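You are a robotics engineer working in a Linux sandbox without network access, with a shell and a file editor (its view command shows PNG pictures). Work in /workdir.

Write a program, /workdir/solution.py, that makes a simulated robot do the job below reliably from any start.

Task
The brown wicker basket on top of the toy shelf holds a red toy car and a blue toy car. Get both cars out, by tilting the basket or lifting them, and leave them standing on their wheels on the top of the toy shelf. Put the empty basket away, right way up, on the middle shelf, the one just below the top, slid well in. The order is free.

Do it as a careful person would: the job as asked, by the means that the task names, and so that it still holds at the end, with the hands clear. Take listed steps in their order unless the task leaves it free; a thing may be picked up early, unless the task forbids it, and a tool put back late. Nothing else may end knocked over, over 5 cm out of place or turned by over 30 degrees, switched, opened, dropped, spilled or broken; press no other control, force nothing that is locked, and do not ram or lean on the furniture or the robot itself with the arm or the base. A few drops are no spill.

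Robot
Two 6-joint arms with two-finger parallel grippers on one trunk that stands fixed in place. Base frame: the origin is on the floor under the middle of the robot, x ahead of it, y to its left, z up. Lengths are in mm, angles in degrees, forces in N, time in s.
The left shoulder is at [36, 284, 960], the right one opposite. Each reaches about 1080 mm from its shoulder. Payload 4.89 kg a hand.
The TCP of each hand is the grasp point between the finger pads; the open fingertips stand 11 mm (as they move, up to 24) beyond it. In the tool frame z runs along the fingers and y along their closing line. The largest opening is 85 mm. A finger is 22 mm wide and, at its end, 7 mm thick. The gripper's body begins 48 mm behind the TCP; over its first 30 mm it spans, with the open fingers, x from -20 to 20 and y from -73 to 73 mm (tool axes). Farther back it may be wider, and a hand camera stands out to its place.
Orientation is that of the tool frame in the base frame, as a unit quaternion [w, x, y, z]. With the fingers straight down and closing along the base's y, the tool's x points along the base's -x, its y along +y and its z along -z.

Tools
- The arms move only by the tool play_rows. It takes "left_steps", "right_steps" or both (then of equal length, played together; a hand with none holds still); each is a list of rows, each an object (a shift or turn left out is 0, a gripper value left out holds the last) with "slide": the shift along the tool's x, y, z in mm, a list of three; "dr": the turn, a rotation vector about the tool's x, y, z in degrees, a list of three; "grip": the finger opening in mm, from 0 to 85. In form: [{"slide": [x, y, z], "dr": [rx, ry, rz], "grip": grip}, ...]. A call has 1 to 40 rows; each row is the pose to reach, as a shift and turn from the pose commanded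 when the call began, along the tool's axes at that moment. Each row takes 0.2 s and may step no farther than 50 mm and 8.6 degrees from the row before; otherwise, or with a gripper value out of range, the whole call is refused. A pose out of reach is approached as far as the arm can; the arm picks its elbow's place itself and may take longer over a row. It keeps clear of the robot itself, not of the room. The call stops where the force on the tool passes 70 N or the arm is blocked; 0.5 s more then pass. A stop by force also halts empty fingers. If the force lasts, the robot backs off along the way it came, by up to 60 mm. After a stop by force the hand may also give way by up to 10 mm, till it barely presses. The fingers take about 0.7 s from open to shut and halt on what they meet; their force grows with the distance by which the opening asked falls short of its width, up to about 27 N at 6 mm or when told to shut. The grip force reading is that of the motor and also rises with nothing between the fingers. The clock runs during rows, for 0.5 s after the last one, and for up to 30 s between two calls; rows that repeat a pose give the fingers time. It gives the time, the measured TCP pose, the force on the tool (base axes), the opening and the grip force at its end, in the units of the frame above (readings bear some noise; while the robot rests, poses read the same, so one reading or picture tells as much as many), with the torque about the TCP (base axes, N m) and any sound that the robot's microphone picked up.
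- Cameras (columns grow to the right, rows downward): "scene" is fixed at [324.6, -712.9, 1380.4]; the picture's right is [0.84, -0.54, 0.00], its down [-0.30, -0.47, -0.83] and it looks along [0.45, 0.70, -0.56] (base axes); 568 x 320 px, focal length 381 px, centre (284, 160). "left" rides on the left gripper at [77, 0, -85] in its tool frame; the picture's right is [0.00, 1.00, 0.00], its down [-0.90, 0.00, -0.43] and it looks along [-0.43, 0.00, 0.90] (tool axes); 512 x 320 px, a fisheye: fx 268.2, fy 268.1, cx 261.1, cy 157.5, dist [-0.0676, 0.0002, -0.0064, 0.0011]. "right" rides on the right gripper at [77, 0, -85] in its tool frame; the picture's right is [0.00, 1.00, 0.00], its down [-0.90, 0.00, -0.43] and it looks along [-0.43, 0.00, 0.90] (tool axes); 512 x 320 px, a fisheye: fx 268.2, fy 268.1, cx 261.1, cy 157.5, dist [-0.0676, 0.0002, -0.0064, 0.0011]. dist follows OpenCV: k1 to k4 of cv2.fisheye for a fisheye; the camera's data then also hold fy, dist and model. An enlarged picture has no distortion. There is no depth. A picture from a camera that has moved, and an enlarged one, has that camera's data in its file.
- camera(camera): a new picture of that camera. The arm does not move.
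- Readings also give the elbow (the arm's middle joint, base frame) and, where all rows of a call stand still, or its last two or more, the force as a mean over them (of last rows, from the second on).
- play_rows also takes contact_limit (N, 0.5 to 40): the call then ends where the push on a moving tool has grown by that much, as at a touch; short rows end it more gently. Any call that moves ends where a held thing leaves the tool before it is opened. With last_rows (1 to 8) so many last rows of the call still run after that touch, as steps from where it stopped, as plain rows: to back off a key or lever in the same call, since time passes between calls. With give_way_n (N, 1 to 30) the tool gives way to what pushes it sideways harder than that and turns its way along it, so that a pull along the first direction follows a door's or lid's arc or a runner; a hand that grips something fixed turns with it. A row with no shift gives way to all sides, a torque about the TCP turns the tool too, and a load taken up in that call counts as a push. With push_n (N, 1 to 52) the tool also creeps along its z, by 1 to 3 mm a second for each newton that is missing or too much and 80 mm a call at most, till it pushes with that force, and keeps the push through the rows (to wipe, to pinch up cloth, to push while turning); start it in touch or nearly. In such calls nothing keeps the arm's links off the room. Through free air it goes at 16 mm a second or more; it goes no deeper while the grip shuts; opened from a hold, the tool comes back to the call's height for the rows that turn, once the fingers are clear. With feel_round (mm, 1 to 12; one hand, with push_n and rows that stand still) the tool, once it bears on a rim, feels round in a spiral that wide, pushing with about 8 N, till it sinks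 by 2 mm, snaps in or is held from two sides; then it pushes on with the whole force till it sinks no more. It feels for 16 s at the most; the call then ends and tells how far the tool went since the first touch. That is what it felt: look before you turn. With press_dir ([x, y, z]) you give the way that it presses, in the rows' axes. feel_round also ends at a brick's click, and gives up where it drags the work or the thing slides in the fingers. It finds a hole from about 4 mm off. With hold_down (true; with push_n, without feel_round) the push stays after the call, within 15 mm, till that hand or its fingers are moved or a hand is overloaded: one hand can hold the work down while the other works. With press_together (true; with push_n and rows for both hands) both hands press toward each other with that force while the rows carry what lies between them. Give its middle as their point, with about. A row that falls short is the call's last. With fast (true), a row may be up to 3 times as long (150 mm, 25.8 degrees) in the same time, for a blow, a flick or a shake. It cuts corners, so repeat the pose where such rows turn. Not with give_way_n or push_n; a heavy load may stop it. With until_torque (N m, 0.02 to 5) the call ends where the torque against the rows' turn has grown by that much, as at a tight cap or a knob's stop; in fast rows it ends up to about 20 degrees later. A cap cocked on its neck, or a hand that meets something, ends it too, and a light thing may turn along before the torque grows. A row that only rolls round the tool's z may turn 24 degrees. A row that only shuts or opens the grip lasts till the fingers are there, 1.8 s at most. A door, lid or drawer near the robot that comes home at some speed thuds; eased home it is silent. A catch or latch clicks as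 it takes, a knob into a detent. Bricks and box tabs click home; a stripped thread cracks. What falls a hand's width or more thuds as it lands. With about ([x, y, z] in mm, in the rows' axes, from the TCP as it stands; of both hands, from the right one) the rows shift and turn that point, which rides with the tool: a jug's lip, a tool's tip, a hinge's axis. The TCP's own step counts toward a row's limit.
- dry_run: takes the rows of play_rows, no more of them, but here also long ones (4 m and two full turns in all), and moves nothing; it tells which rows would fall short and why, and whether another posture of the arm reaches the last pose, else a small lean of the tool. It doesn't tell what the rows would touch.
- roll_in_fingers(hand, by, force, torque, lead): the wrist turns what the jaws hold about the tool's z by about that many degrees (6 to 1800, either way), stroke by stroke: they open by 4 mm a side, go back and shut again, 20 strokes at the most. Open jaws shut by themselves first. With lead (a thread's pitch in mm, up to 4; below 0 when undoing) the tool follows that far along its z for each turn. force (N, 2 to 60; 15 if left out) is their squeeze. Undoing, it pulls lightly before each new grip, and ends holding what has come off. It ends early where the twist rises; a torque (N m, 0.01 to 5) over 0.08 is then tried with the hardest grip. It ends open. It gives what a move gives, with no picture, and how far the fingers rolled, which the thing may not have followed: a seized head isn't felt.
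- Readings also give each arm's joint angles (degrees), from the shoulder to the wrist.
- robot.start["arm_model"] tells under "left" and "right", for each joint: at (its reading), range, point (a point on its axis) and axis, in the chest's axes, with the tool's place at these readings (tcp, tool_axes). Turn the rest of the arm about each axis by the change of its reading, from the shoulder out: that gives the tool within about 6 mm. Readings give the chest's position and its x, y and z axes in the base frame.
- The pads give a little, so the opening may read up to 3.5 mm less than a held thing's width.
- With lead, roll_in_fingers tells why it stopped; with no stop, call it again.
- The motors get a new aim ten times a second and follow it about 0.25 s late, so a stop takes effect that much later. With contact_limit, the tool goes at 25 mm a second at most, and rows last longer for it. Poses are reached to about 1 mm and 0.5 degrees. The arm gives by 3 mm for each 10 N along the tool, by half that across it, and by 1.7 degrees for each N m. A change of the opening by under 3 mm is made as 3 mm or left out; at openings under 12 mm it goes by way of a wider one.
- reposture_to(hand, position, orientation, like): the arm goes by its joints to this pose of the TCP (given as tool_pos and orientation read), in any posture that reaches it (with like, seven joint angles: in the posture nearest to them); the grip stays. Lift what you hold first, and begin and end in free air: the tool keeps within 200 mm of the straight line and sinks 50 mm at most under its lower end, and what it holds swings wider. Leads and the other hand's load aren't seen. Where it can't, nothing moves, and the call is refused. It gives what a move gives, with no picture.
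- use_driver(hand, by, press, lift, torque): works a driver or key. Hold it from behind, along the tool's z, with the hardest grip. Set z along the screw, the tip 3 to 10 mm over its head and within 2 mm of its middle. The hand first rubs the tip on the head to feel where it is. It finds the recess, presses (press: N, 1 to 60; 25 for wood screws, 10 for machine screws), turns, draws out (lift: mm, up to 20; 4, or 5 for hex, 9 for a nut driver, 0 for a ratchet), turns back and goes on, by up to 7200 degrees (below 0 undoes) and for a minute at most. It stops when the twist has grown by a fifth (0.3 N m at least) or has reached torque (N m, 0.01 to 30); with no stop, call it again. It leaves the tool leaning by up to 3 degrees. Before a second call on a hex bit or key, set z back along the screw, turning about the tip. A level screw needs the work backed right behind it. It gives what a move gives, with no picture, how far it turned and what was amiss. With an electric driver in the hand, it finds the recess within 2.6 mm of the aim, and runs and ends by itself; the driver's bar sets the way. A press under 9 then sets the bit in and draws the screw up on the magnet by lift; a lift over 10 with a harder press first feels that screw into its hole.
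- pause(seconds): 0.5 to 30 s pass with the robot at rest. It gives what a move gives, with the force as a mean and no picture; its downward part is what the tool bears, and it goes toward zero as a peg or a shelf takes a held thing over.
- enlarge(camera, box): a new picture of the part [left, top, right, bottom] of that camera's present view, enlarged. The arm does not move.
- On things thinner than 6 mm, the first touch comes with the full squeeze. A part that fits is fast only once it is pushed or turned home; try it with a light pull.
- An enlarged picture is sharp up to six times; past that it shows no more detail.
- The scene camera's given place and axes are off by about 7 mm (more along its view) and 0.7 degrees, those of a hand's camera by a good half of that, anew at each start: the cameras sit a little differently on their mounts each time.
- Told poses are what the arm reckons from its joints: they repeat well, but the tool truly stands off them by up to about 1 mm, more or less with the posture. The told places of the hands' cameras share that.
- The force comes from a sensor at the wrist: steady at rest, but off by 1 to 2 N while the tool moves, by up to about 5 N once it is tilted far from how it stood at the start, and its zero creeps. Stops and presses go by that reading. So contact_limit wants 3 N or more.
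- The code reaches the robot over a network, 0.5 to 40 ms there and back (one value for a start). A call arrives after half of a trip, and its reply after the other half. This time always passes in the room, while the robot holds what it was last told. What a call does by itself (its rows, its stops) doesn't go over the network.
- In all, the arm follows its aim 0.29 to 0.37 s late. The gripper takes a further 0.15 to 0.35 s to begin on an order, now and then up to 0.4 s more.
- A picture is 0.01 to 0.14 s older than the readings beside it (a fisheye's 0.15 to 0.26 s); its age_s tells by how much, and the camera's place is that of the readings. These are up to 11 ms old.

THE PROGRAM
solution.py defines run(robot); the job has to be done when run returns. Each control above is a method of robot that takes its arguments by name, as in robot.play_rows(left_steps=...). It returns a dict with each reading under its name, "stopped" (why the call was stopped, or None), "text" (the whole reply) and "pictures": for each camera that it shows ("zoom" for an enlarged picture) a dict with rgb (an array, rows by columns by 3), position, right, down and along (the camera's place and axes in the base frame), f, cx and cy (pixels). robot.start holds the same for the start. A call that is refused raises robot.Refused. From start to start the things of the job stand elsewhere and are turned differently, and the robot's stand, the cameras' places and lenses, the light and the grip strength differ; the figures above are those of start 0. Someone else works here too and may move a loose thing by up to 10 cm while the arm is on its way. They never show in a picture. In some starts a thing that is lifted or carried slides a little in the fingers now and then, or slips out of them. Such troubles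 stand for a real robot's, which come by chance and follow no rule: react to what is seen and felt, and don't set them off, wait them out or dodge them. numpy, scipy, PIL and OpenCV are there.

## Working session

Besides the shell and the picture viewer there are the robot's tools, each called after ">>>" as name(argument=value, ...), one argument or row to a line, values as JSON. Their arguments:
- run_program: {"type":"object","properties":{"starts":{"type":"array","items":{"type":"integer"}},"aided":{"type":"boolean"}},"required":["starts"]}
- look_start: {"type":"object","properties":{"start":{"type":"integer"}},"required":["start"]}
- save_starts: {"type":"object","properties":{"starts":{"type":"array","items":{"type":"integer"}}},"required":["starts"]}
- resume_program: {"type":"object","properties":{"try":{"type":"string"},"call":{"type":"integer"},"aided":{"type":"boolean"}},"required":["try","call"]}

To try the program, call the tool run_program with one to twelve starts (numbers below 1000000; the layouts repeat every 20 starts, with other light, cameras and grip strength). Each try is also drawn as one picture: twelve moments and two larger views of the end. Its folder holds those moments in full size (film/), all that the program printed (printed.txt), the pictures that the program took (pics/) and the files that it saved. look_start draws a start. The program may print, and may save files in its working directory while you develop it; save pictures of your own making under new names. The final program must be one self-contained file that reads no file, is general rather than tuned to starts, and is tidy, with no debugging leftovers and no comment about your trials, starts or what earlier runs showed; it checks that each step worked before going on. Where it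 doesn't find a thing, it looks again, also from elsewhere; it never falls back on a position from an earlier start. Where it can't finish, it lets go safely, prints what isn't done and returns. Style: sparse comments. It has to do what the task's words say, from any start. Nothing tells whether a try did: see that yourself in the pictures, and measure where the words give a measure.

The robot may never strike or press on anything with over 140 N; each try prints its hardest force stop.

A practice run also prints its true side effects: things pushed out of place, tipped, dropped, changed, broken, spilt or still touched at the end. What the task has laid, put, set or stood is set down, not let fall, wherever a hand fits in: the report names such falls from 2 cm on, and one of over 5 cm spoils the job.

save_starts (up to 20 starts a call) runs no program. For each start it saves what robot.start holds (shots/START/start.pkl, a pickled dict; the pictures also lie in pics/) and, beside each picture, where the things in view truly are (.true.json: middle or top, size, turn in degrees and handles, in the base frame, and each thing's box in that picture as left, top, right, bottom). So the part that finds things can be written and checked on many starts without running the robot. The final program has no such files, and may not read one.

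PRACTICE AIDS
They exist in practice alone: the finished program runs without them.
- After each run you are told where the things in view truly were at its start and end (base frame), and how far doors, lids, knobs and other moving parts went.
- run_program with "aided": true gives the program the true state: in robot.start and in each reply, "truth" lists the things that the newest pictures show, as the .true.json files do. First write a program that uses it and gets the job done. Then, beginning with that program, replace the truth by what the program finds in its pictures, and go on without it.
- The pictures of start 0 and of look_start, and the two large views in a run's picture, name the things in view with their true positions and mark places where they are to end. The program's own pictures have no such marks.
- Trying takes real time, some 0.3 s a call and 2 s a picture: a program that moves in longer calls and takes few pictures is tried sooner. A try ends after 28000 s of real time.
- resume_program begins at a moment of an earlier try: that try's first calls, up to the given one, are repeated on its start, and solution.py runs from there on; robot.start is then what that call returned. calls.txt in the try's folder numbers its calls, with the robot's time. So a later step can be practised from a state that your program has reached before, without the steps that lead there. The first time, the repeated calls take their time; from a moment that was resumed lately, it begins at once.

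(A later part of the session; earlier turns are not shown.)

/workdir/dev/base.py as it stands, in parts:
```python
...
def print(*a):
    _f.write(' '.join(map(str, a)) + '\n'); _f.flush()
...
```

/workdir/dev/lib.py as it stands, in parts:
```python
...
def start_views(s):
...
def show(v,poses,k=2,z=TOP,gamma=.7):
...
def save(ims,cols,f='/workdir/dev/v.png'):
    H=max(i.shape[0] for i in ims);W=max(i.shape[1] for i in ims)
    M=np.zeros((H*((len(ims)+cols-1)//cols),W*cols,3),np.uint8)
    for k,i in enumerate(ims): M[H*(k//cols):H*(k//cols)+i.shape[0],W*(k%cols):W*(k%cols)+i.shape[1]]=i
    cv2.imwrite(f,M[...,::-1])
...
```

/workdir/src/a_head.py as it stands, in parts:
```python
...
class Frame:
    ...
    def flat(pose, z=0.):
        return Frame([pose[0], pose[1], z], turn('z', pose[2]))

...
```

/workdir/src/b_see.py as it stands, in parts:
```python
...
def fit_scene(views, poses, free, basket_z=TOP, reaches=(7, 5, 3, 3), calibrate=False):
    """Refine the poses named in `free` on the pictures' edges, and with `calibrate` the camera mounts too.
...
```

```bash
cd /workdir; ls; ls dev src runs; cat src/a_head.py
```

```text
dev
pics
runs
shots
solution.py
src
start0
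dev:
base.py
cam.py
e1.py
e2.py
e3.py
e4.py
e5.py
e6.py
e7.py
e8.py
kin.py
lib.py
m0.png
m1.png
m2.png
m3.png
mont.py
summ.py
t1.py
t2.py
t3.py
t4.py
t5.py
t6.py
t7.py
v.png

runs:
002_start12
003_start12
004_start11
004_start6
005_start6
006_start21
006_start22
006_start23
006_start24
006_start25
006_start27
006_start28
006_start29
006_start30
006_start6
007_start22
008_start11
008_start24
008_start25
008_start27
008_start6
009_start11
009_start27
009_start6
010_start32

src:
a_head.py
b_see.py
"""Lift two toy cars out of a basket, stand them on the shelf's top, put the basket on the middle shelf.

Lengths are in mm, angles in degrees. A flat pose is (x, y, yaw). The shelf's own frame has x toward
the wall, y to the left and z up from the floor; the basket's has x along its short side.
"""
import itertools

import cv2
import numpy as np
from scipy.optimize import least_squares
from scipy.spatial.transform import Rotation

HANDS = ('left', 'right')
UP = np.array([0., 0., 1.])
DOWN = np.diag([-1., 1., -1.])

TOP, MIDDLE = 740., 420.
DEEP, WIDE = 140., 380.
SHELF = [((-DEEP, -WIDE, TOP - 20), (DEEP, WIDE, TOP)), ((-DEEP, -WIDE, MIDDLE - 20), (DEEP, WIDE, MIDDLE)),
         ((-145, WIDE, 0), (148, 400, 760)), ((-145, -400, 0), (148, -WIDE, 760)),
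         ((DEEP, -WIDE, 0), (148, WIDE, 760))]
WALLS = [((148, -900, 0), (600, 560, 2500)), ((-1500, -900, 0), (600, -650, 2500))]
STAND = [((-110, -560, 730), (180, 560, 797)), ((-80, -80, 0), (80, 80, 760))]

BX, BY, BZ, WICKER = 120., 145., 90., 6.
BASKET = [((-BX, -BY, 0), (-BX + WICKER, BY, BZ)), ((BX - WICKER, -BY, 0), (BX, BY, BZ)),
          ((-BX, -BY, 0), (BX, -BY + WICKER, BZ)), ((-BX, BY - WICKER, 0), (BX, BY, BZ)),
          ((-BX, -BY, 0), (BX, BY, WICKER))]


class Trouble(Exception):
    """The job cannot go on."""


def turn(axis, angle):
    c, s = np.cos(np.radians(angle)), np.sin(np.radians(angle))
    i, j = {'x': (1, 2), 'y': (2, 0), 'z': (0, 1)}[axis]
    m = np.eye(3)
    m[i, i], m[j, j], m[i, j], m[j, i] = c, c, -s, s
    return m


def wrap(angle, period=360.):
    return (angle + period / 2) % period - period / 2


def angle_between(a, b):
    return np.degrees(Rotation.from_matrix(a.T @ b).magnitude())


class Frame:
    def __init__(self, origin, axes):
        self.origin, self.axes = np.array(origin, float), axes

    @staticmethod
    def flat(pose, z=0.):
        return Frame([pose[0], pose[1], z], turn('z', pose[2]))

    @property
    def yaw(self):
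        return np.degrees(np.arctan2(self.axes[1, 0], self.axes[0, 0]))

    def out(self, points):
        return np.asarray(points, float) @ self.axes.T + self.origin

    def into(self, points):
        return (np.asarray(points, float) - self.origin) @ self.axes

    def __matmul__(self, other):
        return Frame(self.out(other.origin), self.axes @ other.axes)

    def inverse(self):
        return Frame(-self.origin @ self.axes, self.axes.T)

    def moved(self, shift):
        return Frame(self.origin + shift, self.axes)


def box_distance(points, boxes):
    lo, hi = np.array(boxes, float).transpose(1, 0, 2)
    d = np.maximum(lo - points[..., None, :], points[..., None, :] - hi)
    return (np.linalg.norm(np.maximum(d, 0), axis=-1) + np.minimum(d.max(-1), 0)).min(-1)


def corners(lo, hi):
    return np.array(list(itertools.product(*zip(lo, hi))), float)


def hidden(eye, points, boxes):
    """Which points lie behind a box, seen from the eye."""
    lo, hi = np.array(boxes, float).transpose(1, 0, 2)
    ray = (points - eye)[:, None] + 1e-9
    a, b = (lo + .4 - eye) / ray, (hi - .4 - eye) / ray
    near, far = np.minimum(a, b).max(-1), np.maximum(a, b).min(-1)
    return ((near < far) & (near < 1) & (far > 0)).any(-1)


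def finger_tip(opening):
    """How far the fingertips stand beyond the TCP."""
    return np.interp(opening, [0, 20, 40, 60, 85], [24.5, 24, 22, 18.5, 11])


def finger_boxes(opening):
    half, tip = opening / 2, finger_tip(opening)
    parts = [((-11, half, tip - 38), (11, half + 8, tip)), ((-11, half, tip - 38), (11, half + 14, tip - 6)),
             ((-15, half + 1, tip - 56), (15, half + 32, tip - 37)),
             ((-19, max(half - 25, 0), -95), (19, 62 + opening / 7, tip - 55))]
    mirrored = [((a[0], -b[1], a[2]), (b[0], -a[1], b[2])) for a, b in parts]
    return parts + mirrored + [((-20, -42, -100), (20, 42, -48))]
```

```bash
cd /workdir; cat src/b_see.py; cat dev/lib.py; cat dev/t7.py
```

```text
class View:
    """A picture with its camera. `mounts` holds what is known of each camera's mounting error."""

    def __init__(self, name, picture, mounts, tool=None, opening=85.):
        self.name, self.data, self.mounts, self.tool, self.opening = name, picture, mounts, tool, opening
        self.rgb = cv2.GaussianBlur(picture['rgb'].astype(np.float32), (0, 0), .8)
        self.fisheye = picture.get('model') == 'fisheye'
        self.focal = np.array([picture['f'], picture.get('fy', picture['f'])])
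        self.centre = np.array([picture['cx'], picture['cy']]) - .5
        self.told = Frame(picture['position'], np.array([picture[k] for k in ('right', 'down', 'along')], float).T)
        rows, cols = self.rgb.shape[:2]
        self.pixels = np.stack(np.meshgrid(np.arange(cols), np.arange(rows)), -1)
        self.inside = np.zeros((rows, cols), np.uint8)
        self.inside[2:-2, 2:-2] = 1
        if self.fisheye:
            self.inside[np.linalg.norm(self.pixels - self.centre, axis=-1) > 252] = 0
        self.valid = self.inside.copy()
        if tool is not None:
            self.mask(tool, finger_boxes(opening), 4)

    def camera(self, error=None):
        error = self.mounts[self.name] if error is None else error
        return self.told @ Frame(error[:3], Rotation.from_rotvec(error[3:], degrees=True).as_matrix())

    def bend(self, angle):
        k, a2 = self.data['dist'], angle * angle
        return 1 + a2 * (k[0] + a2 * (k[1] + a2 * (k[2] + a2 * k[3])))

    def project(self, points, camera=None):
        d = (camera or self.camera()).into(points)
        r = np.hypot(d[..., 0], d[..., 1]) + 1e-9
        angle = np.minimum(np.arctan2(r, d[..., 2]), 1.45)
        spread = angle * self.bend(angle) if self.fisheye else np.tan(angle)
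        return d[..., :2] * (spread / r)[..., None] * self.focal + self.centre

    def rays(self, pixels):
        xy = (np.asarray(pixels, float) - self.centre) / self.focal
        r = np.linalg.norm(xy, axis=-1) + 1e-9
        angle = r if self.fisheye else np.arctan(r)
        for _ in range(6 * self.fisheye):
            angle = np.minimum(r / self.bend(angle), 1.45)
        return np.concatenate([xy * (np.sin(angle) / r)[..., None], np.cos(angle)[..., None]], -1) @ self.camera().axes.T

    def on_level(self, pixels, z):
        eye, rays = self.camera().origin, self.rays(pixels)
        return eye + rays * ((z - eye[2]) / np.minimum(rays[..., 2:], -.05))

    def mask(self, frame, boxes, grow):
        cover = np.zeros_like(self.valid)
        for box in boxes:
            outline = cv2.convexHull(np.clip(self.project(frame.out(corners(*box))), -3000, 3000).astype(np.int32))
            cv2.fillConvexPoly(cover, outline, 1)
        self.valid[cv2.dilate(cover, np.ones((2 * grow + 1,) * 2, np.uint8)) > 0] = 0

    @staticmethod
    def sample(image, pixels, how=cv2.INTER_LINEAR):
        pixels = np.clip(pixels, -3000, 3000).astype(np.float32)
        return cv2.remap(image, pixels[..., 0], pixels[..., 1], how)


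def search_rectangle(views, z, half, signs, yaws, keep, allowed=None):
    """Flat poses at which the pictures show a level rectangle, best first.

    signs: for its near, far, right and left side, 1 if brighter inside, -1 if darker, 0 for either.
    """
    cell = 5.
    grid = np.stack(np.meshgrid(np.arange(150, 1450, cell), np.arange(-900, 900, cell), [z], indexing='ij'), -1)[:, :, 0]
    slopes = []
    for view in views:
        pixels = view.project(grid)
        seen = cv2.erode(view.sample(view.valid, pixels, cv2.INTER_NEAREST), np.ones((5, 5), np.uint8))
        light = np.log(view.sample(cv2.GaussianBlur(view.rgb[..., 1:].mean(-1), (0, 0), 1.), pixels) + 8)
        gx, gy = np.gradient(cv2.GaussianBlur(light, (0, 0), .8))
        size = np.hypot(gx, gy) + 1e-9
        slopes.append((gx / size, gy / size, seen * size / (size + .03)))
    reach = int(np.hypot(*half) / cell) + 2
    found = []
    for yaw in yaws:
        axes, score = turn('z', yaw)[:2, :2], 0
        for side, sign in enumerate(signs):
            k, way = side // 2, side % 2 * 2 - 1
            outward = axes[:, k] * way
            fit = 0
            for gx, gy, weight in slopes:
                agree = -(gx * outward[0] + gy * outward[1])
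                fit = fit + weight * (np.maximum(agree * sign, 0) if sign else .7 * abs(agree)) ** 5
            line = outward * half[k] + np.arange(-half[1 - k], half[1 - k], cell)[:, None] * axes[:, 1 - k]
            kernel = np.zeros((2 * reach + 1,) * 2, np.float32)
            kernel[tuple((np.round(line / cell).astype(int) + reach).T)] = 1 / len(line)
            fit = cv2.filter2D(cv2.GaussianBlur(fit.astype(np.float32), (0, 0), 1.), -1, kernel, borderType=cv2.BORDER_CONSTANT)
            score = score + np.sqrt(np.maximum(fit, 0) + .02)
        if allowed is not None:
            score = score * allowed(grid)
        peaks = np.argwhere((score == cv2.dilate(score, np.ones((7, 7), np.uint8))) & (score > .8 * score.max()))
        found += [(score[i, j], np.array([grid[i, j, 0], grid[i, j, 1], yaw])) for i, j in peaks]
    best = []
    for _, pose in sorted(found, key=lambda f: -f[0]):
        if all(np.hypot(*(pose - p)[:2]) > 16 or abs(pose[2] - p[2]) > 7 for p in best):
            best.append(pose)
        if len(best) == keep:
            break
    return best


def edge_model(lines, spacing):
    """Points along edges: place, direction, and the way into the darker side (zero if unknown)."""
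    out = []
    for a, b, *dark in lines:
        a, b = np.array(a, float), np.array(b, float)
        n = max(int(np.linalg.norm(b - a) / spacing), 2)
        for t in (np.arange(n) + .5) / n:
            out.append([a + t * (b - a), (b - a) / np.linalg.norm(b - a), dark[0] if dark else (0, 0, 0)])
    return np.array(out, float)


def shelf_edges(frame, eye):
    lines = [((-DEEP, -WIDE, z), (-DEEP, WIDE, z)) for z in (TOP, TOP - 20, MIDDLE, MIDDLE - 20)]
    lines += [((x, -WIDE, 760), (x, WIDE, 760)) for x in (DEEP, 148)]
    for s in (-1, 1):
        lines += [((-140, s * y, 760), (140, s * y, 760)) for y in (WIDE, 400)]
        lines += [((-145, s * y, 300), (-145, s * y, 750)) for y in (WIDE, 400)]
    return edge_model(lines, 20)


def basket_edges(frame, eye):
    """The basket's outline as seen from the eye."""
    eye, lines = frame.into(eye), []
    for k, way in itertools.product((0, 1), (-1, 1)):
        outward, along = np.eye(3)[k] * way, np.eye(3)[1 - k] * ((BX, BY)[1 - k] - 22)
        facing = eye @ outward > (BX, BY)[k]
        middle = outward * (BX, BY)[k] + UP * (0 if facing else BZ)
        lines.append((middle - along, middle + along, -outward if not facing else UP - outward))
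    return edge_model(lines, 10)


def finger_edges(opening):
    lines, tip = [], finger_tip(opening)
    for s in (-1, 1):
        y = s * opening / 2
        lines += [((-8, y, tip), (8, y, tip), (0, s, -1)), ((-11, y, tip - 3), (-11, y, tip - 30), (1, s, 0)),
                  ((11, y + s * 2, tip), (11, y + s * 6, tip), (0, 0, -1))]
    return edge_model(lines, 3)


def match_edges(view, frame, edges, blockers, reach, valid):
    """For the visible edge points: their place in the model, the image edge near them, its normal and its worth."""
    eye = view.camera().origin
    points = frame.out(edges[:, 0])
    pixels = view.project(points)
    ok = view.sample(valid, pixels[None], cv2.INTER_NEAREST)[0] > 0
    for owner, boxes in blockers:
        ok &= ~hidden(owner.into(eye), owner.into(points), boxes)
    along = view.project(frame.out(edges[:, 0] + edges[:, 1])) - pixels
    along /= np.linalg.norm(along, axis=1)[:, None] + 1e-9
    normal = along[:, ::-1] * [-1, 1]
    dark = np.sign(((view.project(frame.out(edges[:, 0] + edges[:, 2])) - pixels) * normal).sum(1))
    edges, pixels, along, normal, dark = edges[ok], pixels[ok], along[ok], normal[ok], dark[ok]
    if not len(edges):
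        return edges[:, 0], pixels, normal, np.zeros(0), np.zeros(0)
    steps = np.arange(-reach - 1, reach + 1.01, .5)
    line = pixels[:, None] + steps[:, None] * normal[:, None]
    profile = np.mean([view.sample(view.rgb, line + t * along[:, None]) for t in (-3, -1, 1, 3)], 0)
    slope = (profile[:, 2:] - profile[:, :-2]) / (profile.mean(1)[:, None] + 10)
    size = np.linalg.norm(slope, axis=-1) * (slope.sum(-1) * dark[:, None] <= 0)
    size *= view.sample(valid, line[:, 1:-1], cv2.INTER_NEAREST)
    before, here, after = size[:, :-2], size[:, 1:-1], size[:, 2:]
    offsets = steps[2:-2]
    worth = (here > before) * (here >= after) * here ** 2 / (here ** 2 + .035 ** 2)
    at = np.arange(len(edges)), (worth * np.sqrt(here) / (1 + (2 * offsets / reach) ** 2)).argmax(1)
    offset = offsets[at[1]] + .25 * (before - after)[at] / np.minimum((before - 2 * here + after)[at], -1e-9) * (worth[at] > 0)
    return edges[:, 0], pixels + offset[:, None] * normal, normal, worth[at], offset


def fit_scene(views, poses, free, basket_z=TOP, reaches=(7, 5, 3, 3), calibrate=False):
    """Refine the poses named in `free` on the pictures' edges, and with `calibrate` the camera mounts too.

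    Returns the poses and, for each, the share of its visible edges that the pictures bear out.
    """
    poses, mounts = dict(poses), views[0].mounts
    cameras = sorted({v.name for v in views}) if calibrate else []
    levels, models = {'shelf': 0., 'basket': basket_z}, {'shelf': shelf_edges, 'basket': basket_edges}
    for reach in reaches + (0,):
        frames = {k: Frame.flat(p, levels[k]) for k, p in poses.items()}
        blockers = [(frames[k], boxes) for k, boxes in (('shelf', SHELF), ('basket', BASKET)) if k in frames]
        matches = [(v, k, match_edges(v, frames[k], models[k](frames[k], v.camera().origin), blockers, reach or 3, v.valid))
                   for v in views for k in free]
        if not reach:
            break
        matches += [(v, 'tool', match_edges(v, v.tool, finger_edges(v.opening), [], 2 * reach, v.inside))
                    for v in views if calibrate and v.tool is not None and v.opening > 55]
        start = np.concatenate([poses[k] for k in free] + [mounts[c] for c in cameras])

        def unpack(x):
            return (dict(zip(free, x[:3 * len(free)].reshape(-1, 3))), dict(zip(cameras, x[3 * len(free):].reshape(-1, 6))))

        def misfit(x):
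            now, errors = unpack(x)
            out = [(x - start)[:3 * len(free)] / 40]
            for view, k, (points, targets, normals, worth, _) in matches:
                frame = view.tool if k == 'tool' else Frame.flat(now[k], levels[k])
                miss = ((view.project(frame.out(points), view.camera(errors.get(view.name))) - targets) * normals).sum(1)
                soft = reach / (2 if k == 'tool' else 4)
                out.append(np.sign(miss) * np.sqrt(worth * np.log1p((miss / soft) ** 2)) * .6)
            out += [e / ([3, 3, 3, .35, .35, .35] * np.array(2 if c == 'scene' else 1)) for c, e in errors.items()]
            return np.concatenate(out)

        now, errors = unpack(start + least_squares(lambda d: misfit(start + d), 0 * start, max_nfev=6).x)
        poses.update(now)
        mounts.update(errors)
    support = {}
    for k in free:
        worth, offset = (np.concatenate([m[i] for _, name, m in matches if name == k]) for i in (3, 4))
        support[k] = (worth * (abs(offset) < 1.8)).sum() / (len(worth) + 15)
    return poses, support
import glob,pickle,json,time
for f in sorted(glob.glob('/workdir/src/[a-y]_*.py')): exec(compile(open(f).read(),f,'exec'))
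def toolframe(d,h):
    q=d[h+'_orientation']; return Frame(d[h+'_tool_pos'],Rotation.from_quat([*q[1:],q[0]]).as_matrix())
def start_views(s):
    d=pickle.load(open(f'/workdir/shots/{s}/start.pkl','rb')); m={c:np.zeros(6) for c in ('left','right','scene')}
    V=[View(c,d['pictures'][c],m,toolframe(d,c) if c!='scene' else None,d.get(c+'_opening',85)) for c in m]
    th={}
    for c in m:
        for t in json.load(open(f'/workdir/shots/{s}/pics/000_{c}.true.json'))['things']:
            if 'shelf' in t['name']: th['shelf']=np.array([*t['top'][:2],t['yaw']+90])
            if 'basket' in t['name']: th['basket']=np.array([*t['centre'][:2],t['yaw']])
            if 'block' in t['name']: th['block']=t['centre']
            if 'car' in t['name']: th.setdefault('cars',{})[tuple(t['centre'])]=t['yaw']
    return V,th
def show(v,poses,k=2,z=TOP,gamma=.7):
    im=(255*(v.data['rgb']/255.)**gamma).astype(np.uint8); im[v.valid==0]=im[v.valid==0]*.75+[30,0,0]
    im=cv2.resize(im,None,fx=k,fy=k,interpolation=cv2.INTER_CUBIC)
    fr={n:Frame.flat(p,z if n=='basket' else 0) for n,p in poses.items()}
    bl=[(fr[n],b) for n,b in (('shelf',SHELF),('basket',BASKET)) if n in fr]
    L=[(fr[n],(shelf_edges if n=='shelf' else basket_edges)(fr[n],v.camera().origin),bl,v.valid) for n in fr]
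    if v.tool is not None: L.append((v.tool,finger_edges(v.opening),[],v.inside))
    for f,e,b,val in L:
        P,T,N,W,O=match_edges(v,f,e,b,3,val)
        for p,w,o in zip(v.project(f.out(P)),W,O):
            cv2.circle(im,tuple(np.round(((p+.5)*k-.5)*16).astype(int).tolist()),16,(0,255,0) if w>.3 and abs(o)<1.8 else (255,0,255),-1,cv2.LINE_AA,4)
    return im
def save(ims,cols,f='/workdir/dev/v.png'):
    H=max(i.shape[0] for i in ims);W=max(i.shape[1] for i in ims)
    M=np.zeros((H*((len(ims)+cols-1)//cols),W*cols,3),np.uint8)
    for k,i in enumerate(ims): M[H*(k//cols):H*(k//cols)+i.shape[0],W*(k%cols):W*(k%cols)+i.shape[1]]=i
    cv2.imwrite(f,M[...,::-1])
np.set_printoptions(precision=1,suppress=True,linewidth=200)
exec(open('dev/lib.py').read())
for s in range(40):
    V,th=start_views(s); t=time.time()
    sh=search_rectangle(V,752,(143,398),(1,0,0,0),np.arange(-75,76,2.5),8)
    b=search_rectangle(V,TOP+BZ,(BX,BY),(0,0,-1,-1),np.arange(-90,90,4),8)
    rk=lambda L,p:next((i for i,q in enumerate(L) if np.hypot(*(q-p)[:2])<20 and abs(q[2]-p[2])<5),None)
    print(s,rk(sh,th['shelf']),sh[0]-th['shelf'],rk(b,th['basket']),b[0]-th['basket'],round(time.time()-t,1))
```

```bash
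cd /workdir; cat dev/base.py; cat dev/kin.py; cat dev/e7.py; nproc; free -g
```

```text
import pickle
_f = open('log.txt', 'w')
def print(*a):
    _f.write(' '.join(map(str, a)) + '\n'); _f.flush()
import numpy as np, cv2
from scipy.spatial.transform import Rotation as Rot

def rz(a): return Rot.from_euler('z', a, degrees=True).as_matrix()
def ry(a): return Rot.from_euler('y', a, degrees=True).as_matrix()
def rx(a): return Rot.from_euler('x', a, degrees=True).as_matrix()
DOWN = np.diag([-1., 1., -1.])
def ori(yaw, pitch=0., spin=0., roll=0.):
    return rz(yaw) @ rx(roll) @ ry(-pitch) @ rz(spin) @ DOWN

class Rig:
    def __init__(s, robot):
        s.robot = robot; s.r = robot.start; s.n = 0; s.log = []
        s.cmd = {h: s.pose(h) for h in ('left', 'right')}
    def pose(s, h):
        q = s.r[h + '_orientation']
        return np.array(s.r[h + '_tool_pos'], float), Rot.from_quat([q[1], q[2], q[3], q[0]]).as_matrix()
    def rows(s, h, path, grip=None):
        p0, R0 = s.cmd[h]; out = []
        for p, R in path:
            row = {'slide': (R0.T @ (p - p0)).tolist(), 'dr': Rot.from_matrix(R0.T @ R).as_rotvec(degrees=True).tolist()}
            if grip is not None: row['grip'] = grip
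            out.append(row)
        return out
    def go(s, goals, grip=None, step=40., turn=7., tag='', **kw):
        n = 1
        for h, (p, R) in goals.items():
            p0, R0 = s.cmd[h]
            n = max(n, int(np.ceil(np.linalg.norm(np.array(p) - p0) / step)), int(np.ceil(np.degrees(Rot.from_matrix(R0.T @ R).magnitude()) / turn)))
        paths = {}
        for h, (p, R) in goals.items():
            p0, R0 = s.cmd[h]; rv = Rot.from_matrix(R0.T @ R).as_rotvec()
            paths[h] = [(p0 + (np.array(p) - p0) * k / n, R0 @ Rot.from_rotvec(rv * k / n).as_matrix()) for k in range(1, n + 1)]
        for i in range(0, n, 40):
            s.r = s.robot.play_rows(**{h + '_steps': s.rows(h, paths[h][i:i + 40], grip) for h in paths}, **kw)
            for h in paths:
                s.cmd[h] = paths[h][i:i + 40][-1]
                err = s.pose(h)[0] - s.cmd[h][0]
                ang = np.degrees(Rot.from_matrix(s.pose(h)[1].T @ s.cmd[h][1]).magnitude())
                print(tag, h[0], s.r['t'], np.round(s.r[h + '_tool_pos']).astype(int), 'e', err.round(0), round(ang, 1), 'F', np.array(s.r[h + '_wrist_force']), 'T', np.array(s.r[h + '_ft_torque']), 'o', s.r[h + '_opening'], s.r[h + '_gripper_force'], (s.r['stopped'] or '')[:70])
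                if s.r['stopped'] or np.linalg.norm(err) > 8: s.cmd[h] = s.pose(h)
            if s.r['stopped']: break
        return s.r
    def grip(s, hands, g, tag=''):
        return s.go({h: s.cmd[h] for h in hands}, grip=g, tag=tag)
    def shot(s, cam, box=None, name=None):
        r = s.robot.enlarge(camera=cam, box=box) if box else s.robot.camera(camera=cam)
        pic = r['pictures']['zoom' if box else cam]
        pickle.dump({'pic': pic, 'truth': r.get('truth'), 'state': {k: v for k, v in r.items() if k not in ('pictures',)}}, open((name or f'shot{s.n:02d}') + '.pkl', 'wb'))
        s.n += 1
        return pic
def thing(truth, name):
    return [t for t in (truth['things'] if isinstance(truth, dict) else truth) if name in t['name']]

def brief(truth):
    return '; '.join(f"{t['name']} {t['centre']} yaw {t['yaw']} tilt {t['tilt']}" for t in truth if 'tilt' in t and 'clay' not in t['name']).replace('.0', '').replace('toy ', '').replace('apple ', '').replace('letter ', '')
import numpy as np, itertools
from scipy.spatial.transform import Rotation as Rot
def rz(a): return Rot.from_euler('z', a, degrees=True).as_matrix()
def ry(a): return Rot.from_euler('y', a, degrees=True).as_matrix()
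def rx(a): return Rot.from_euler('x', a, degrees=True).as_matrix()
DOWN = np.diag([-1., 1., -1.]); UP=np.array([0,0,1.])
def arm(h, p, R):
    s = 1 if h == 'right' else -1
    base = np.array([60., -420. * s, 960.]); z = R[..., 2]
    w3 = p - 242 * z; d = w3 - base; rr = np.hypot(d[..., 0], d[..., 1])
    phi = np.arctan2(d[..., 1], d[..., 0]) - s * np.arcsin(np.minimum(134 / rr, 1))
    e = np.stack([np.cos(phi), np.sin(phi), 0 * phi], -1); n = np.stack([-np.sin(phi), np.cos(phi), 0 * phi], -1)
    a = np.cross(z, n); sn=np.linalg.norm(a, axis=-1); a /= sn[..., None]
    w2 = w3 - 100 * a; r = ((w2 - base) * e).sum(-1); hh = w2[..., 2] - 960; D = np.hypot(r, hh)
    q2 = np.arctan2(r, hh) - np.arccos(np.clip((D * D + 425 ** 2 - 392 ** 2) / (2 * D * 425), -1, 1))
    el = base + 425 * (np.sin(q2)[..., None] * e + np.cos(q2)[..., None] * UP)
    q6 = np.degrees(np.arctan2((a * R[..., 1]).sum(-1), -(a * R[..., 0]).sum(-1)))
    n = n * s; w1 = w2 - 127 * n; el = el + 7 * n
    S = [(base + 138 * n + (el - 7 * n - base) * t, 58) for t in (0, .25, .5, .75, 1)] + [(el + 65 * n, 60), (el, 60)]
    S += [(el + (w1 - el) * t, 45) for t in (.2, .35, .5, .65, .8, .9)]
    S += [(w1 - 18 * n, 42), (w1 + 30 * n, 42), (w2 - 45 * n, 42), (w2 - 18 * a, 42), (w2 + 40 * a, 42)] + [(w3 + t * z, 41) for t in (-18, 15, 50, 85, 120)]
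    for x, y, zz, rad in ((82, 0, -98, 20), (55, 0, -112, 12), (-40, 0, -100, 24), (0, 50, -70, 22), (0, -50, -70, 22), (0, 0, -65, 25), (0, 30, -30, 20), (0, -30, -30, 20)):
        S.append((p + R @ np.array([x, y, zz]), rad))
    return np.stack([c for c, _ in S], -2), np.array([r for _, r in S]), np.minimum.reduce([810 - D, D - 150, rr-170, (170 - abs(q6)) * 4, (108-np.degrees(q2))*4, (sn-0.25)*200])
def box_dist(P, lo, hi):
    d = np.maximum(np.array(lo) - P, P - np.array(hi))
    return np.linalg.norm(np.maximum(d, 0), axis=-1) + np.minimum(d.max(-1), 0)
SHELF = [((-140, -380, 720), (140, 380, 740)), ((-140, -380, 400), (140, 380, 420)), ((-145, 380, 0), (150, 400, 765)), ((-145, -400, 0), (150, -380, 765)), ((140, -700, 0), (400, 520, 2500))]
ROBOT = [((-110, -560, 730), (180, 560, 797)), ((-80, -80, 0), (80, 80, 760))]
def run(robot):
    g = Rig(robot)
    all0 = robot.start['truth']
    sh = thing(all0, 'shelf')[0]
    yaw = sh['yaw'] + 90
    S = rz(yaw); o = np.array(sh['top'], float); o[2] = 0
    W = lambda u, v, z: o + S @ np.array([u, v, z])
    L = lambda p: S.T @ (np.array(p) - o)
    if not TWO: G = {'right': (np.array([-117, 0, 57.]), rz(90) @ DOWN)}; g.go({'left': (W(-250, 480, 1080), ori(yaw))})
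    elif yaw < 10: G = {'left': (np.array([-60, 142, 62.]), ry(-15) @ DOWN), 'right': (np.array([-117, -40, 57.]), rz(90) @ DOWN)}
    else: G = {'left': (np.array([-50, 142, 72.]), ry(-45) @ DOWN), 'right': (np.array([-117, -30, 60.]), rx(10) @ rz(90) @ DOWN)}
    B = lambda: thing(g.r['truth'], 'basket')[0]
    def at(c, dz=0, dy=0): return {h: (W(*(np.array(c) + rz(dy) @ p + [0, 0, dz])), S @ rz(dy) @ R) for h, (p, R) in G.items()}
    for dz in (120, 70, 60):
        b = L(B()['centre']); b[2] = 740; dy = (B()['yaw'] - yaw + 90) % 180 - 90
        g.go(at(b, dz, dy), grip=40, tag='above')
    g.go(at(b, 0, dy), step=20, tag='down')
    g.grip(list(G), 0, tag='shut')
    vt = -110
    for w in [(b[0], b[1], 770), (-200, b[1], 770), (-285, vt, 770), (-285, vt, 600), (-190, vt, 455), (-95, vt, 440)]:
        g.go(at(w), step=20, tag='carry')
        print('   #', w, (L(B()['centre']) - w - [0, 0, 45]).round(), B()['tilt'], B()['yaw'])
        if g.r['stopped']: g.r = robot.pause(seconds=1.5); print('   #after', (L(B()['centre'])).round(), B()['tilt'], [(g.r[h + '_opening'], g.r[h + '_gripper_force']) for h in G])
        if B()['centre'][2] < 300: return
    g.go(at((-95, vt, 405)), step=10, contact_limit=6, tag='touch')
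    g.grip(list(G), 30, tag='open')
    g.go(at((-95, vt, 490)), step=25, tag='up')
2
               total        used        free      shared  buff/cache   available
Mem:               3           0           3           0           0           3
Swap:              0           0           0
```

```bash
cd /workdir; cat > dev/t8.py <<'E'
exec(open('dev/lib.py').read())
import sys
ims=[]
for s in map(int,sys.argv[1:]):
    V,th=start_views(s); t=time.time()
    p0={'shelf':th['shelf']+[8,-8,1],'basket':th['basket']+[6,6,-2]}
    p,sup=fit_scene(V,p0,['shelf','basket'],calibrate=True)
    print(s,p['shelf']-th['shelf'],p['basket']-th['basket'],sup,round(time.time()-t,1),V[0].mounts)
    ims+=[show(v,p,1) for v in V]
save(ims,3)
E
python3 dev/t8.py 0 1 2 3
```

```text
0 [ 15.3 -14.2   0.4] [ 9.1  1.4 -0. ] {'shelf': np.float32(0.69438726), 'basket': np.float32(0.83515215)} 0.3 {'left': array([-5.1,  0. ,  1.7, -0.1,  0.3, -0.5]), 'right': array([ 2.9, -5.2, -0.7, -0.9, -0.3,  0.1]), 'scene': array([-3.7, 11.6, -0.5,  0.2,  1. ,  0. ])}
1 [ 16.2 -14.1   0.5] [5.8 1.8 0.1] {'shelf': np.float32(0.7100507), 'basket': np.float32(0.8587918)} 0.3 {'left': array([ 0.9,  2.7,  3.8, -0.1, -0.4,  0.1]), 'right': array([ 5. , -2.4,  1. , -0.6, -0.3, -0. ]), 'scene': array([ 3. , -5.1,  6.2,  0.4,  0.4, -0.2])}
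2 [ 1.4 -1.6  0.1] [ 4.4 -2.   0. ] {'shelf': np.float32(0.85622036), 'basket': np.float32(0.8229752)} 0.3 {'left': array([-1.9, -4.8, -0.6,  0. ,  0.1,  0.1]), 'right': array([-0.5, -2.9, -0. , -0.2,  0.4, -0.1]), 'scene': array([-4.7,  7.8,  8.9,  0.3,  0.1,  0. ])}
3 [ -1.7 -18.9   0.2] [ 1.7 -3.2 -0.2] {'shelf': np.float32(0.7146421), 'basket': np.float32(0.6814172)} 0.3 {'left': array([ 3.7,  1.3,  0.3,  0.1, -0.5,  0.2]), 'right': array([-4. , -2.8,  7. ,  0.2, -0.1, -0.5]), 'scene': array([ 8.1, -1.1, 13. ,  0.5, -0. , -0.3])}
```

View /workdir/dev/v.png

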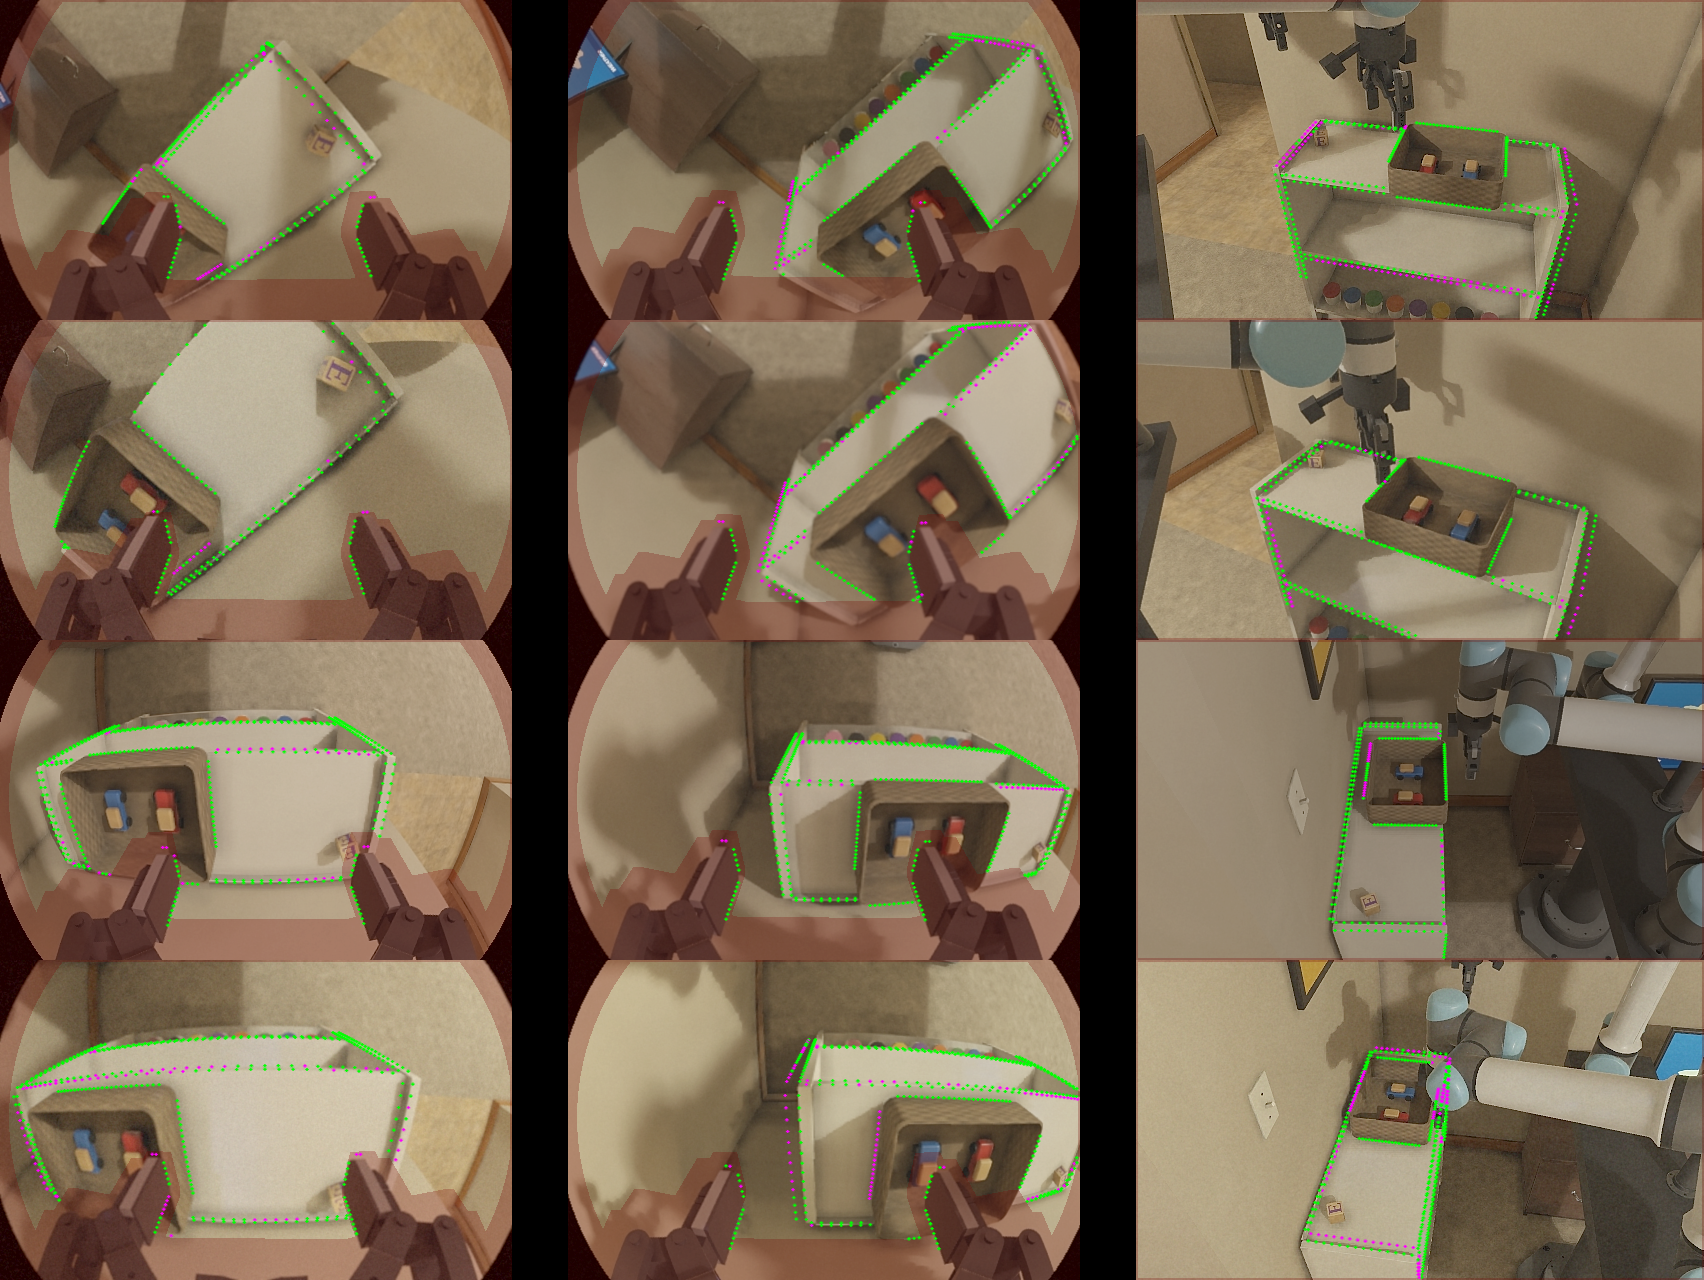

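```bash
cd /workdir; cat > dev/t9.py <<'E'
exec(open('dev/lib.py').read())
import sys
E=[]
for s in range(40):
    V,th=start_views(s); t=time.time()
    p,sup=fit_scene(V,{'shelf':th['shelf'],'basket':th['basket']},['shelf','basket'],reaches=(4,3,3),calibrate=True)
    S=Frame.flat(th['shelf'])
    e=[np.r_[(S.axes.T@np.r_[(p[k]-th[k])[:2],0])[:2],(p[k]-th[k])[2]] for k in ('shelf','basket')]
    E.append(np.r_[e[0],e[1]])
    print(s,*e,np.round(list(sup.values()),2).tolist())
print(np.mean(E,0),np.std(E,0))
E
python3 dev/t9.py | cut -c1-100
```

```text
0 [-1.9 -0.1 -0.1] [ 4.  -1.3 -0.2] [0.7599999904632568, 0.7200000286102295]
1 [1.5 0.2 0.4] [ 5.7 -1.7  0. ] [0.699999988079071, 0.6899999976158142]
2 [ 1.1 -1.1  0.1] [ 4.3 -2.  -0. ] [0.8600000143051147, 0.8199999928474426]
3 [1.5 0.3 0.1] [ 5.1 -2.8  0.1] [0.7599999904632568, 0.5400000214576721]
4 [ 0.3 -3.7 -0.3] [ 1.4  8.2 -0.2] [0.7699999809265137, 0.5699999928474426]
5 [ 0.3 -0.2  0.1] [ 2.5 -0.9  0.1] [0.699999988079071, 0.7400000095367432]
6 [-0.7 -1.3  0.3] [ 4.1 -1.9  0.2] [0.8199999928474426, 0.6800000071525574]
7 [-1.4  1.8  0. ] [ 0.9 -0.9 -0. ] [0.6700000166893005, 0.7099999785423279]
8 [ 0.6 -0.4  0.1] [ 4.2 -1.5  0.1] [0.8199999928474426, 0.800000011920929]
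9 [-0.3 -1.2  0. ] [ 3.2 -2.8  0. ] [0.8100000023841858, 0.7400000095367432]
10 [ 0.2  0.7 -0.1] [ 2.8 -1.8 -0. ] [0.6899999976158142, 0.699999988079071]
11 [-2.6 -1.3  0.4] [ 2.3  1.8 -0. ] [0.6800000071525574, 0.75]
12 [-0.   0.  -0.1] [ 2.4 -2.4 -0.1] [0.7599999904632568, 0.7900000214576721]
13 [ 0.9  0.1 -0.1] [ 2.6 -1.7 -0.2] [0.7799999713897705, 0.6899999976158142]
14 [ 0.7 -2.   0.1] [ 4.2 -2.3  0. ] [0.8399999737739563, 0.7599999904632568]
15 [ 0.2 -0.6 -0. ] [ 2.5 -2.6  0. ] [0.8399999737739563, 0.699999988079071]
16 [-2.1  1.2  0.2] [-8.3 -1.7  0.4] [0.6600000262260437, 0.46000000834465027]
17 [ 0.7 -0.5 -0.2] [ 3.1 -3.1 -0. ] [0.7799999713897705, 0.7799999713897705]
18 [1.  0.5 0.2] [ 5.9 -0.3  0.1] [0.7900000214576721, 0.8799999952316284]
19 [-1.4 -3.2 -0.4] [ 0.8 -4.1 -0.1] [0.8100000023841858, 0.6899999976158142]
20 [-1.1  0.8  0.2] [ 4.4 -1.2 -0. ] [0.7599999904632568, 0.7599999904632568]
21 [ 1.1 -0.9  0.1] [ 6.4 -1.7 -0.2] [0.6899999976158142, 0.800000011920929]
22 [-0.4 -0.6  0. ] [ 3.8 -1.5  0.2] [0.800000011920929, 0.8399999737739563]
23 [ 0.9 -0.  -0.2] [ 3.2 -1.8 -0. ] [0.6700000166893005, 0.6700000166893005]
24 [-1.2  1.4  0.1] [3.6 0.  0.1] [0.8100000023841858, 0.7599999904632568]
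25 [-0.7  1.4  0.1] [ 3.7 -0.8  0.1] [0.7900000214576721, 0.7799999713897705]
26 [-1.1  0.3 -0.3] [ 1.9 -3.6  0. ] [0.800000011920929, 0.699999988079071]
27 [-3.6  1.5 -0.2] [-0.4 -0.4 -0.1] [0.8199999928474426, 0.7099999785423279]
28 [-0.2  0.4  0.1] [2.3 1.5 0.2] [0.8399999737739563, 0.8100000023841858]
29 [-3.   3.5  0.2] [-0.6 -3.6  0.2] [0.7900000214576721, 0.49000000953674316]
30 [ 0.3 -0.6 -0.1] [ 2.1 -3.  -0.1] [0.7400000095367432, 0.6700000166893005]
31 [-0.3 -0.8  0.2] [ 3.7 -1.4  0. ] [0.7400000095367432, 0.8100000023841858]
32 [ 0.5 -0.6 -0. ] [ 3.2 -1.8 -0.1] [0.7599999904632568, 0.7599999904632568]
33 [-2.4  2.2  0. ] [ 1.9  2.7 -0.2] [0.75, 0.5299999713897705]
34 [2.6 1.4 0.1] [-7.  -1.6  1.9] [0.800000011920929, 0.6200000047683716]
35 [ 0.9 -1.1 -0. ] [ 3.1 -2.1  0.1] [0.8299999833106995, 0.8199999928474426]
36 [-2.6  0.4  0. ] [ 2.4 -0.5 -0.1] [0.7400000095367432, 0.6800000071525574]
37 [-0.8  2.7 -0. ] [2.  1.8 0.1] [0.7200000286102295, 0.6499999761581421]
38 [-0.7 -1.2  0. ] [ 4.1 -5.9 -0.2] [0.7099999785423279, 0.6100000143051147]
39 [ 0.9 -2.6 -0.1] [ 1.3  4.4 -0.2] [0.8299999833106995, 0.6000000238418579]
[-0.3 -0.1  0.   2.5 -1.2  0. ] [1.4 1.5 0.2 2.8 2.4 0.3]
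```

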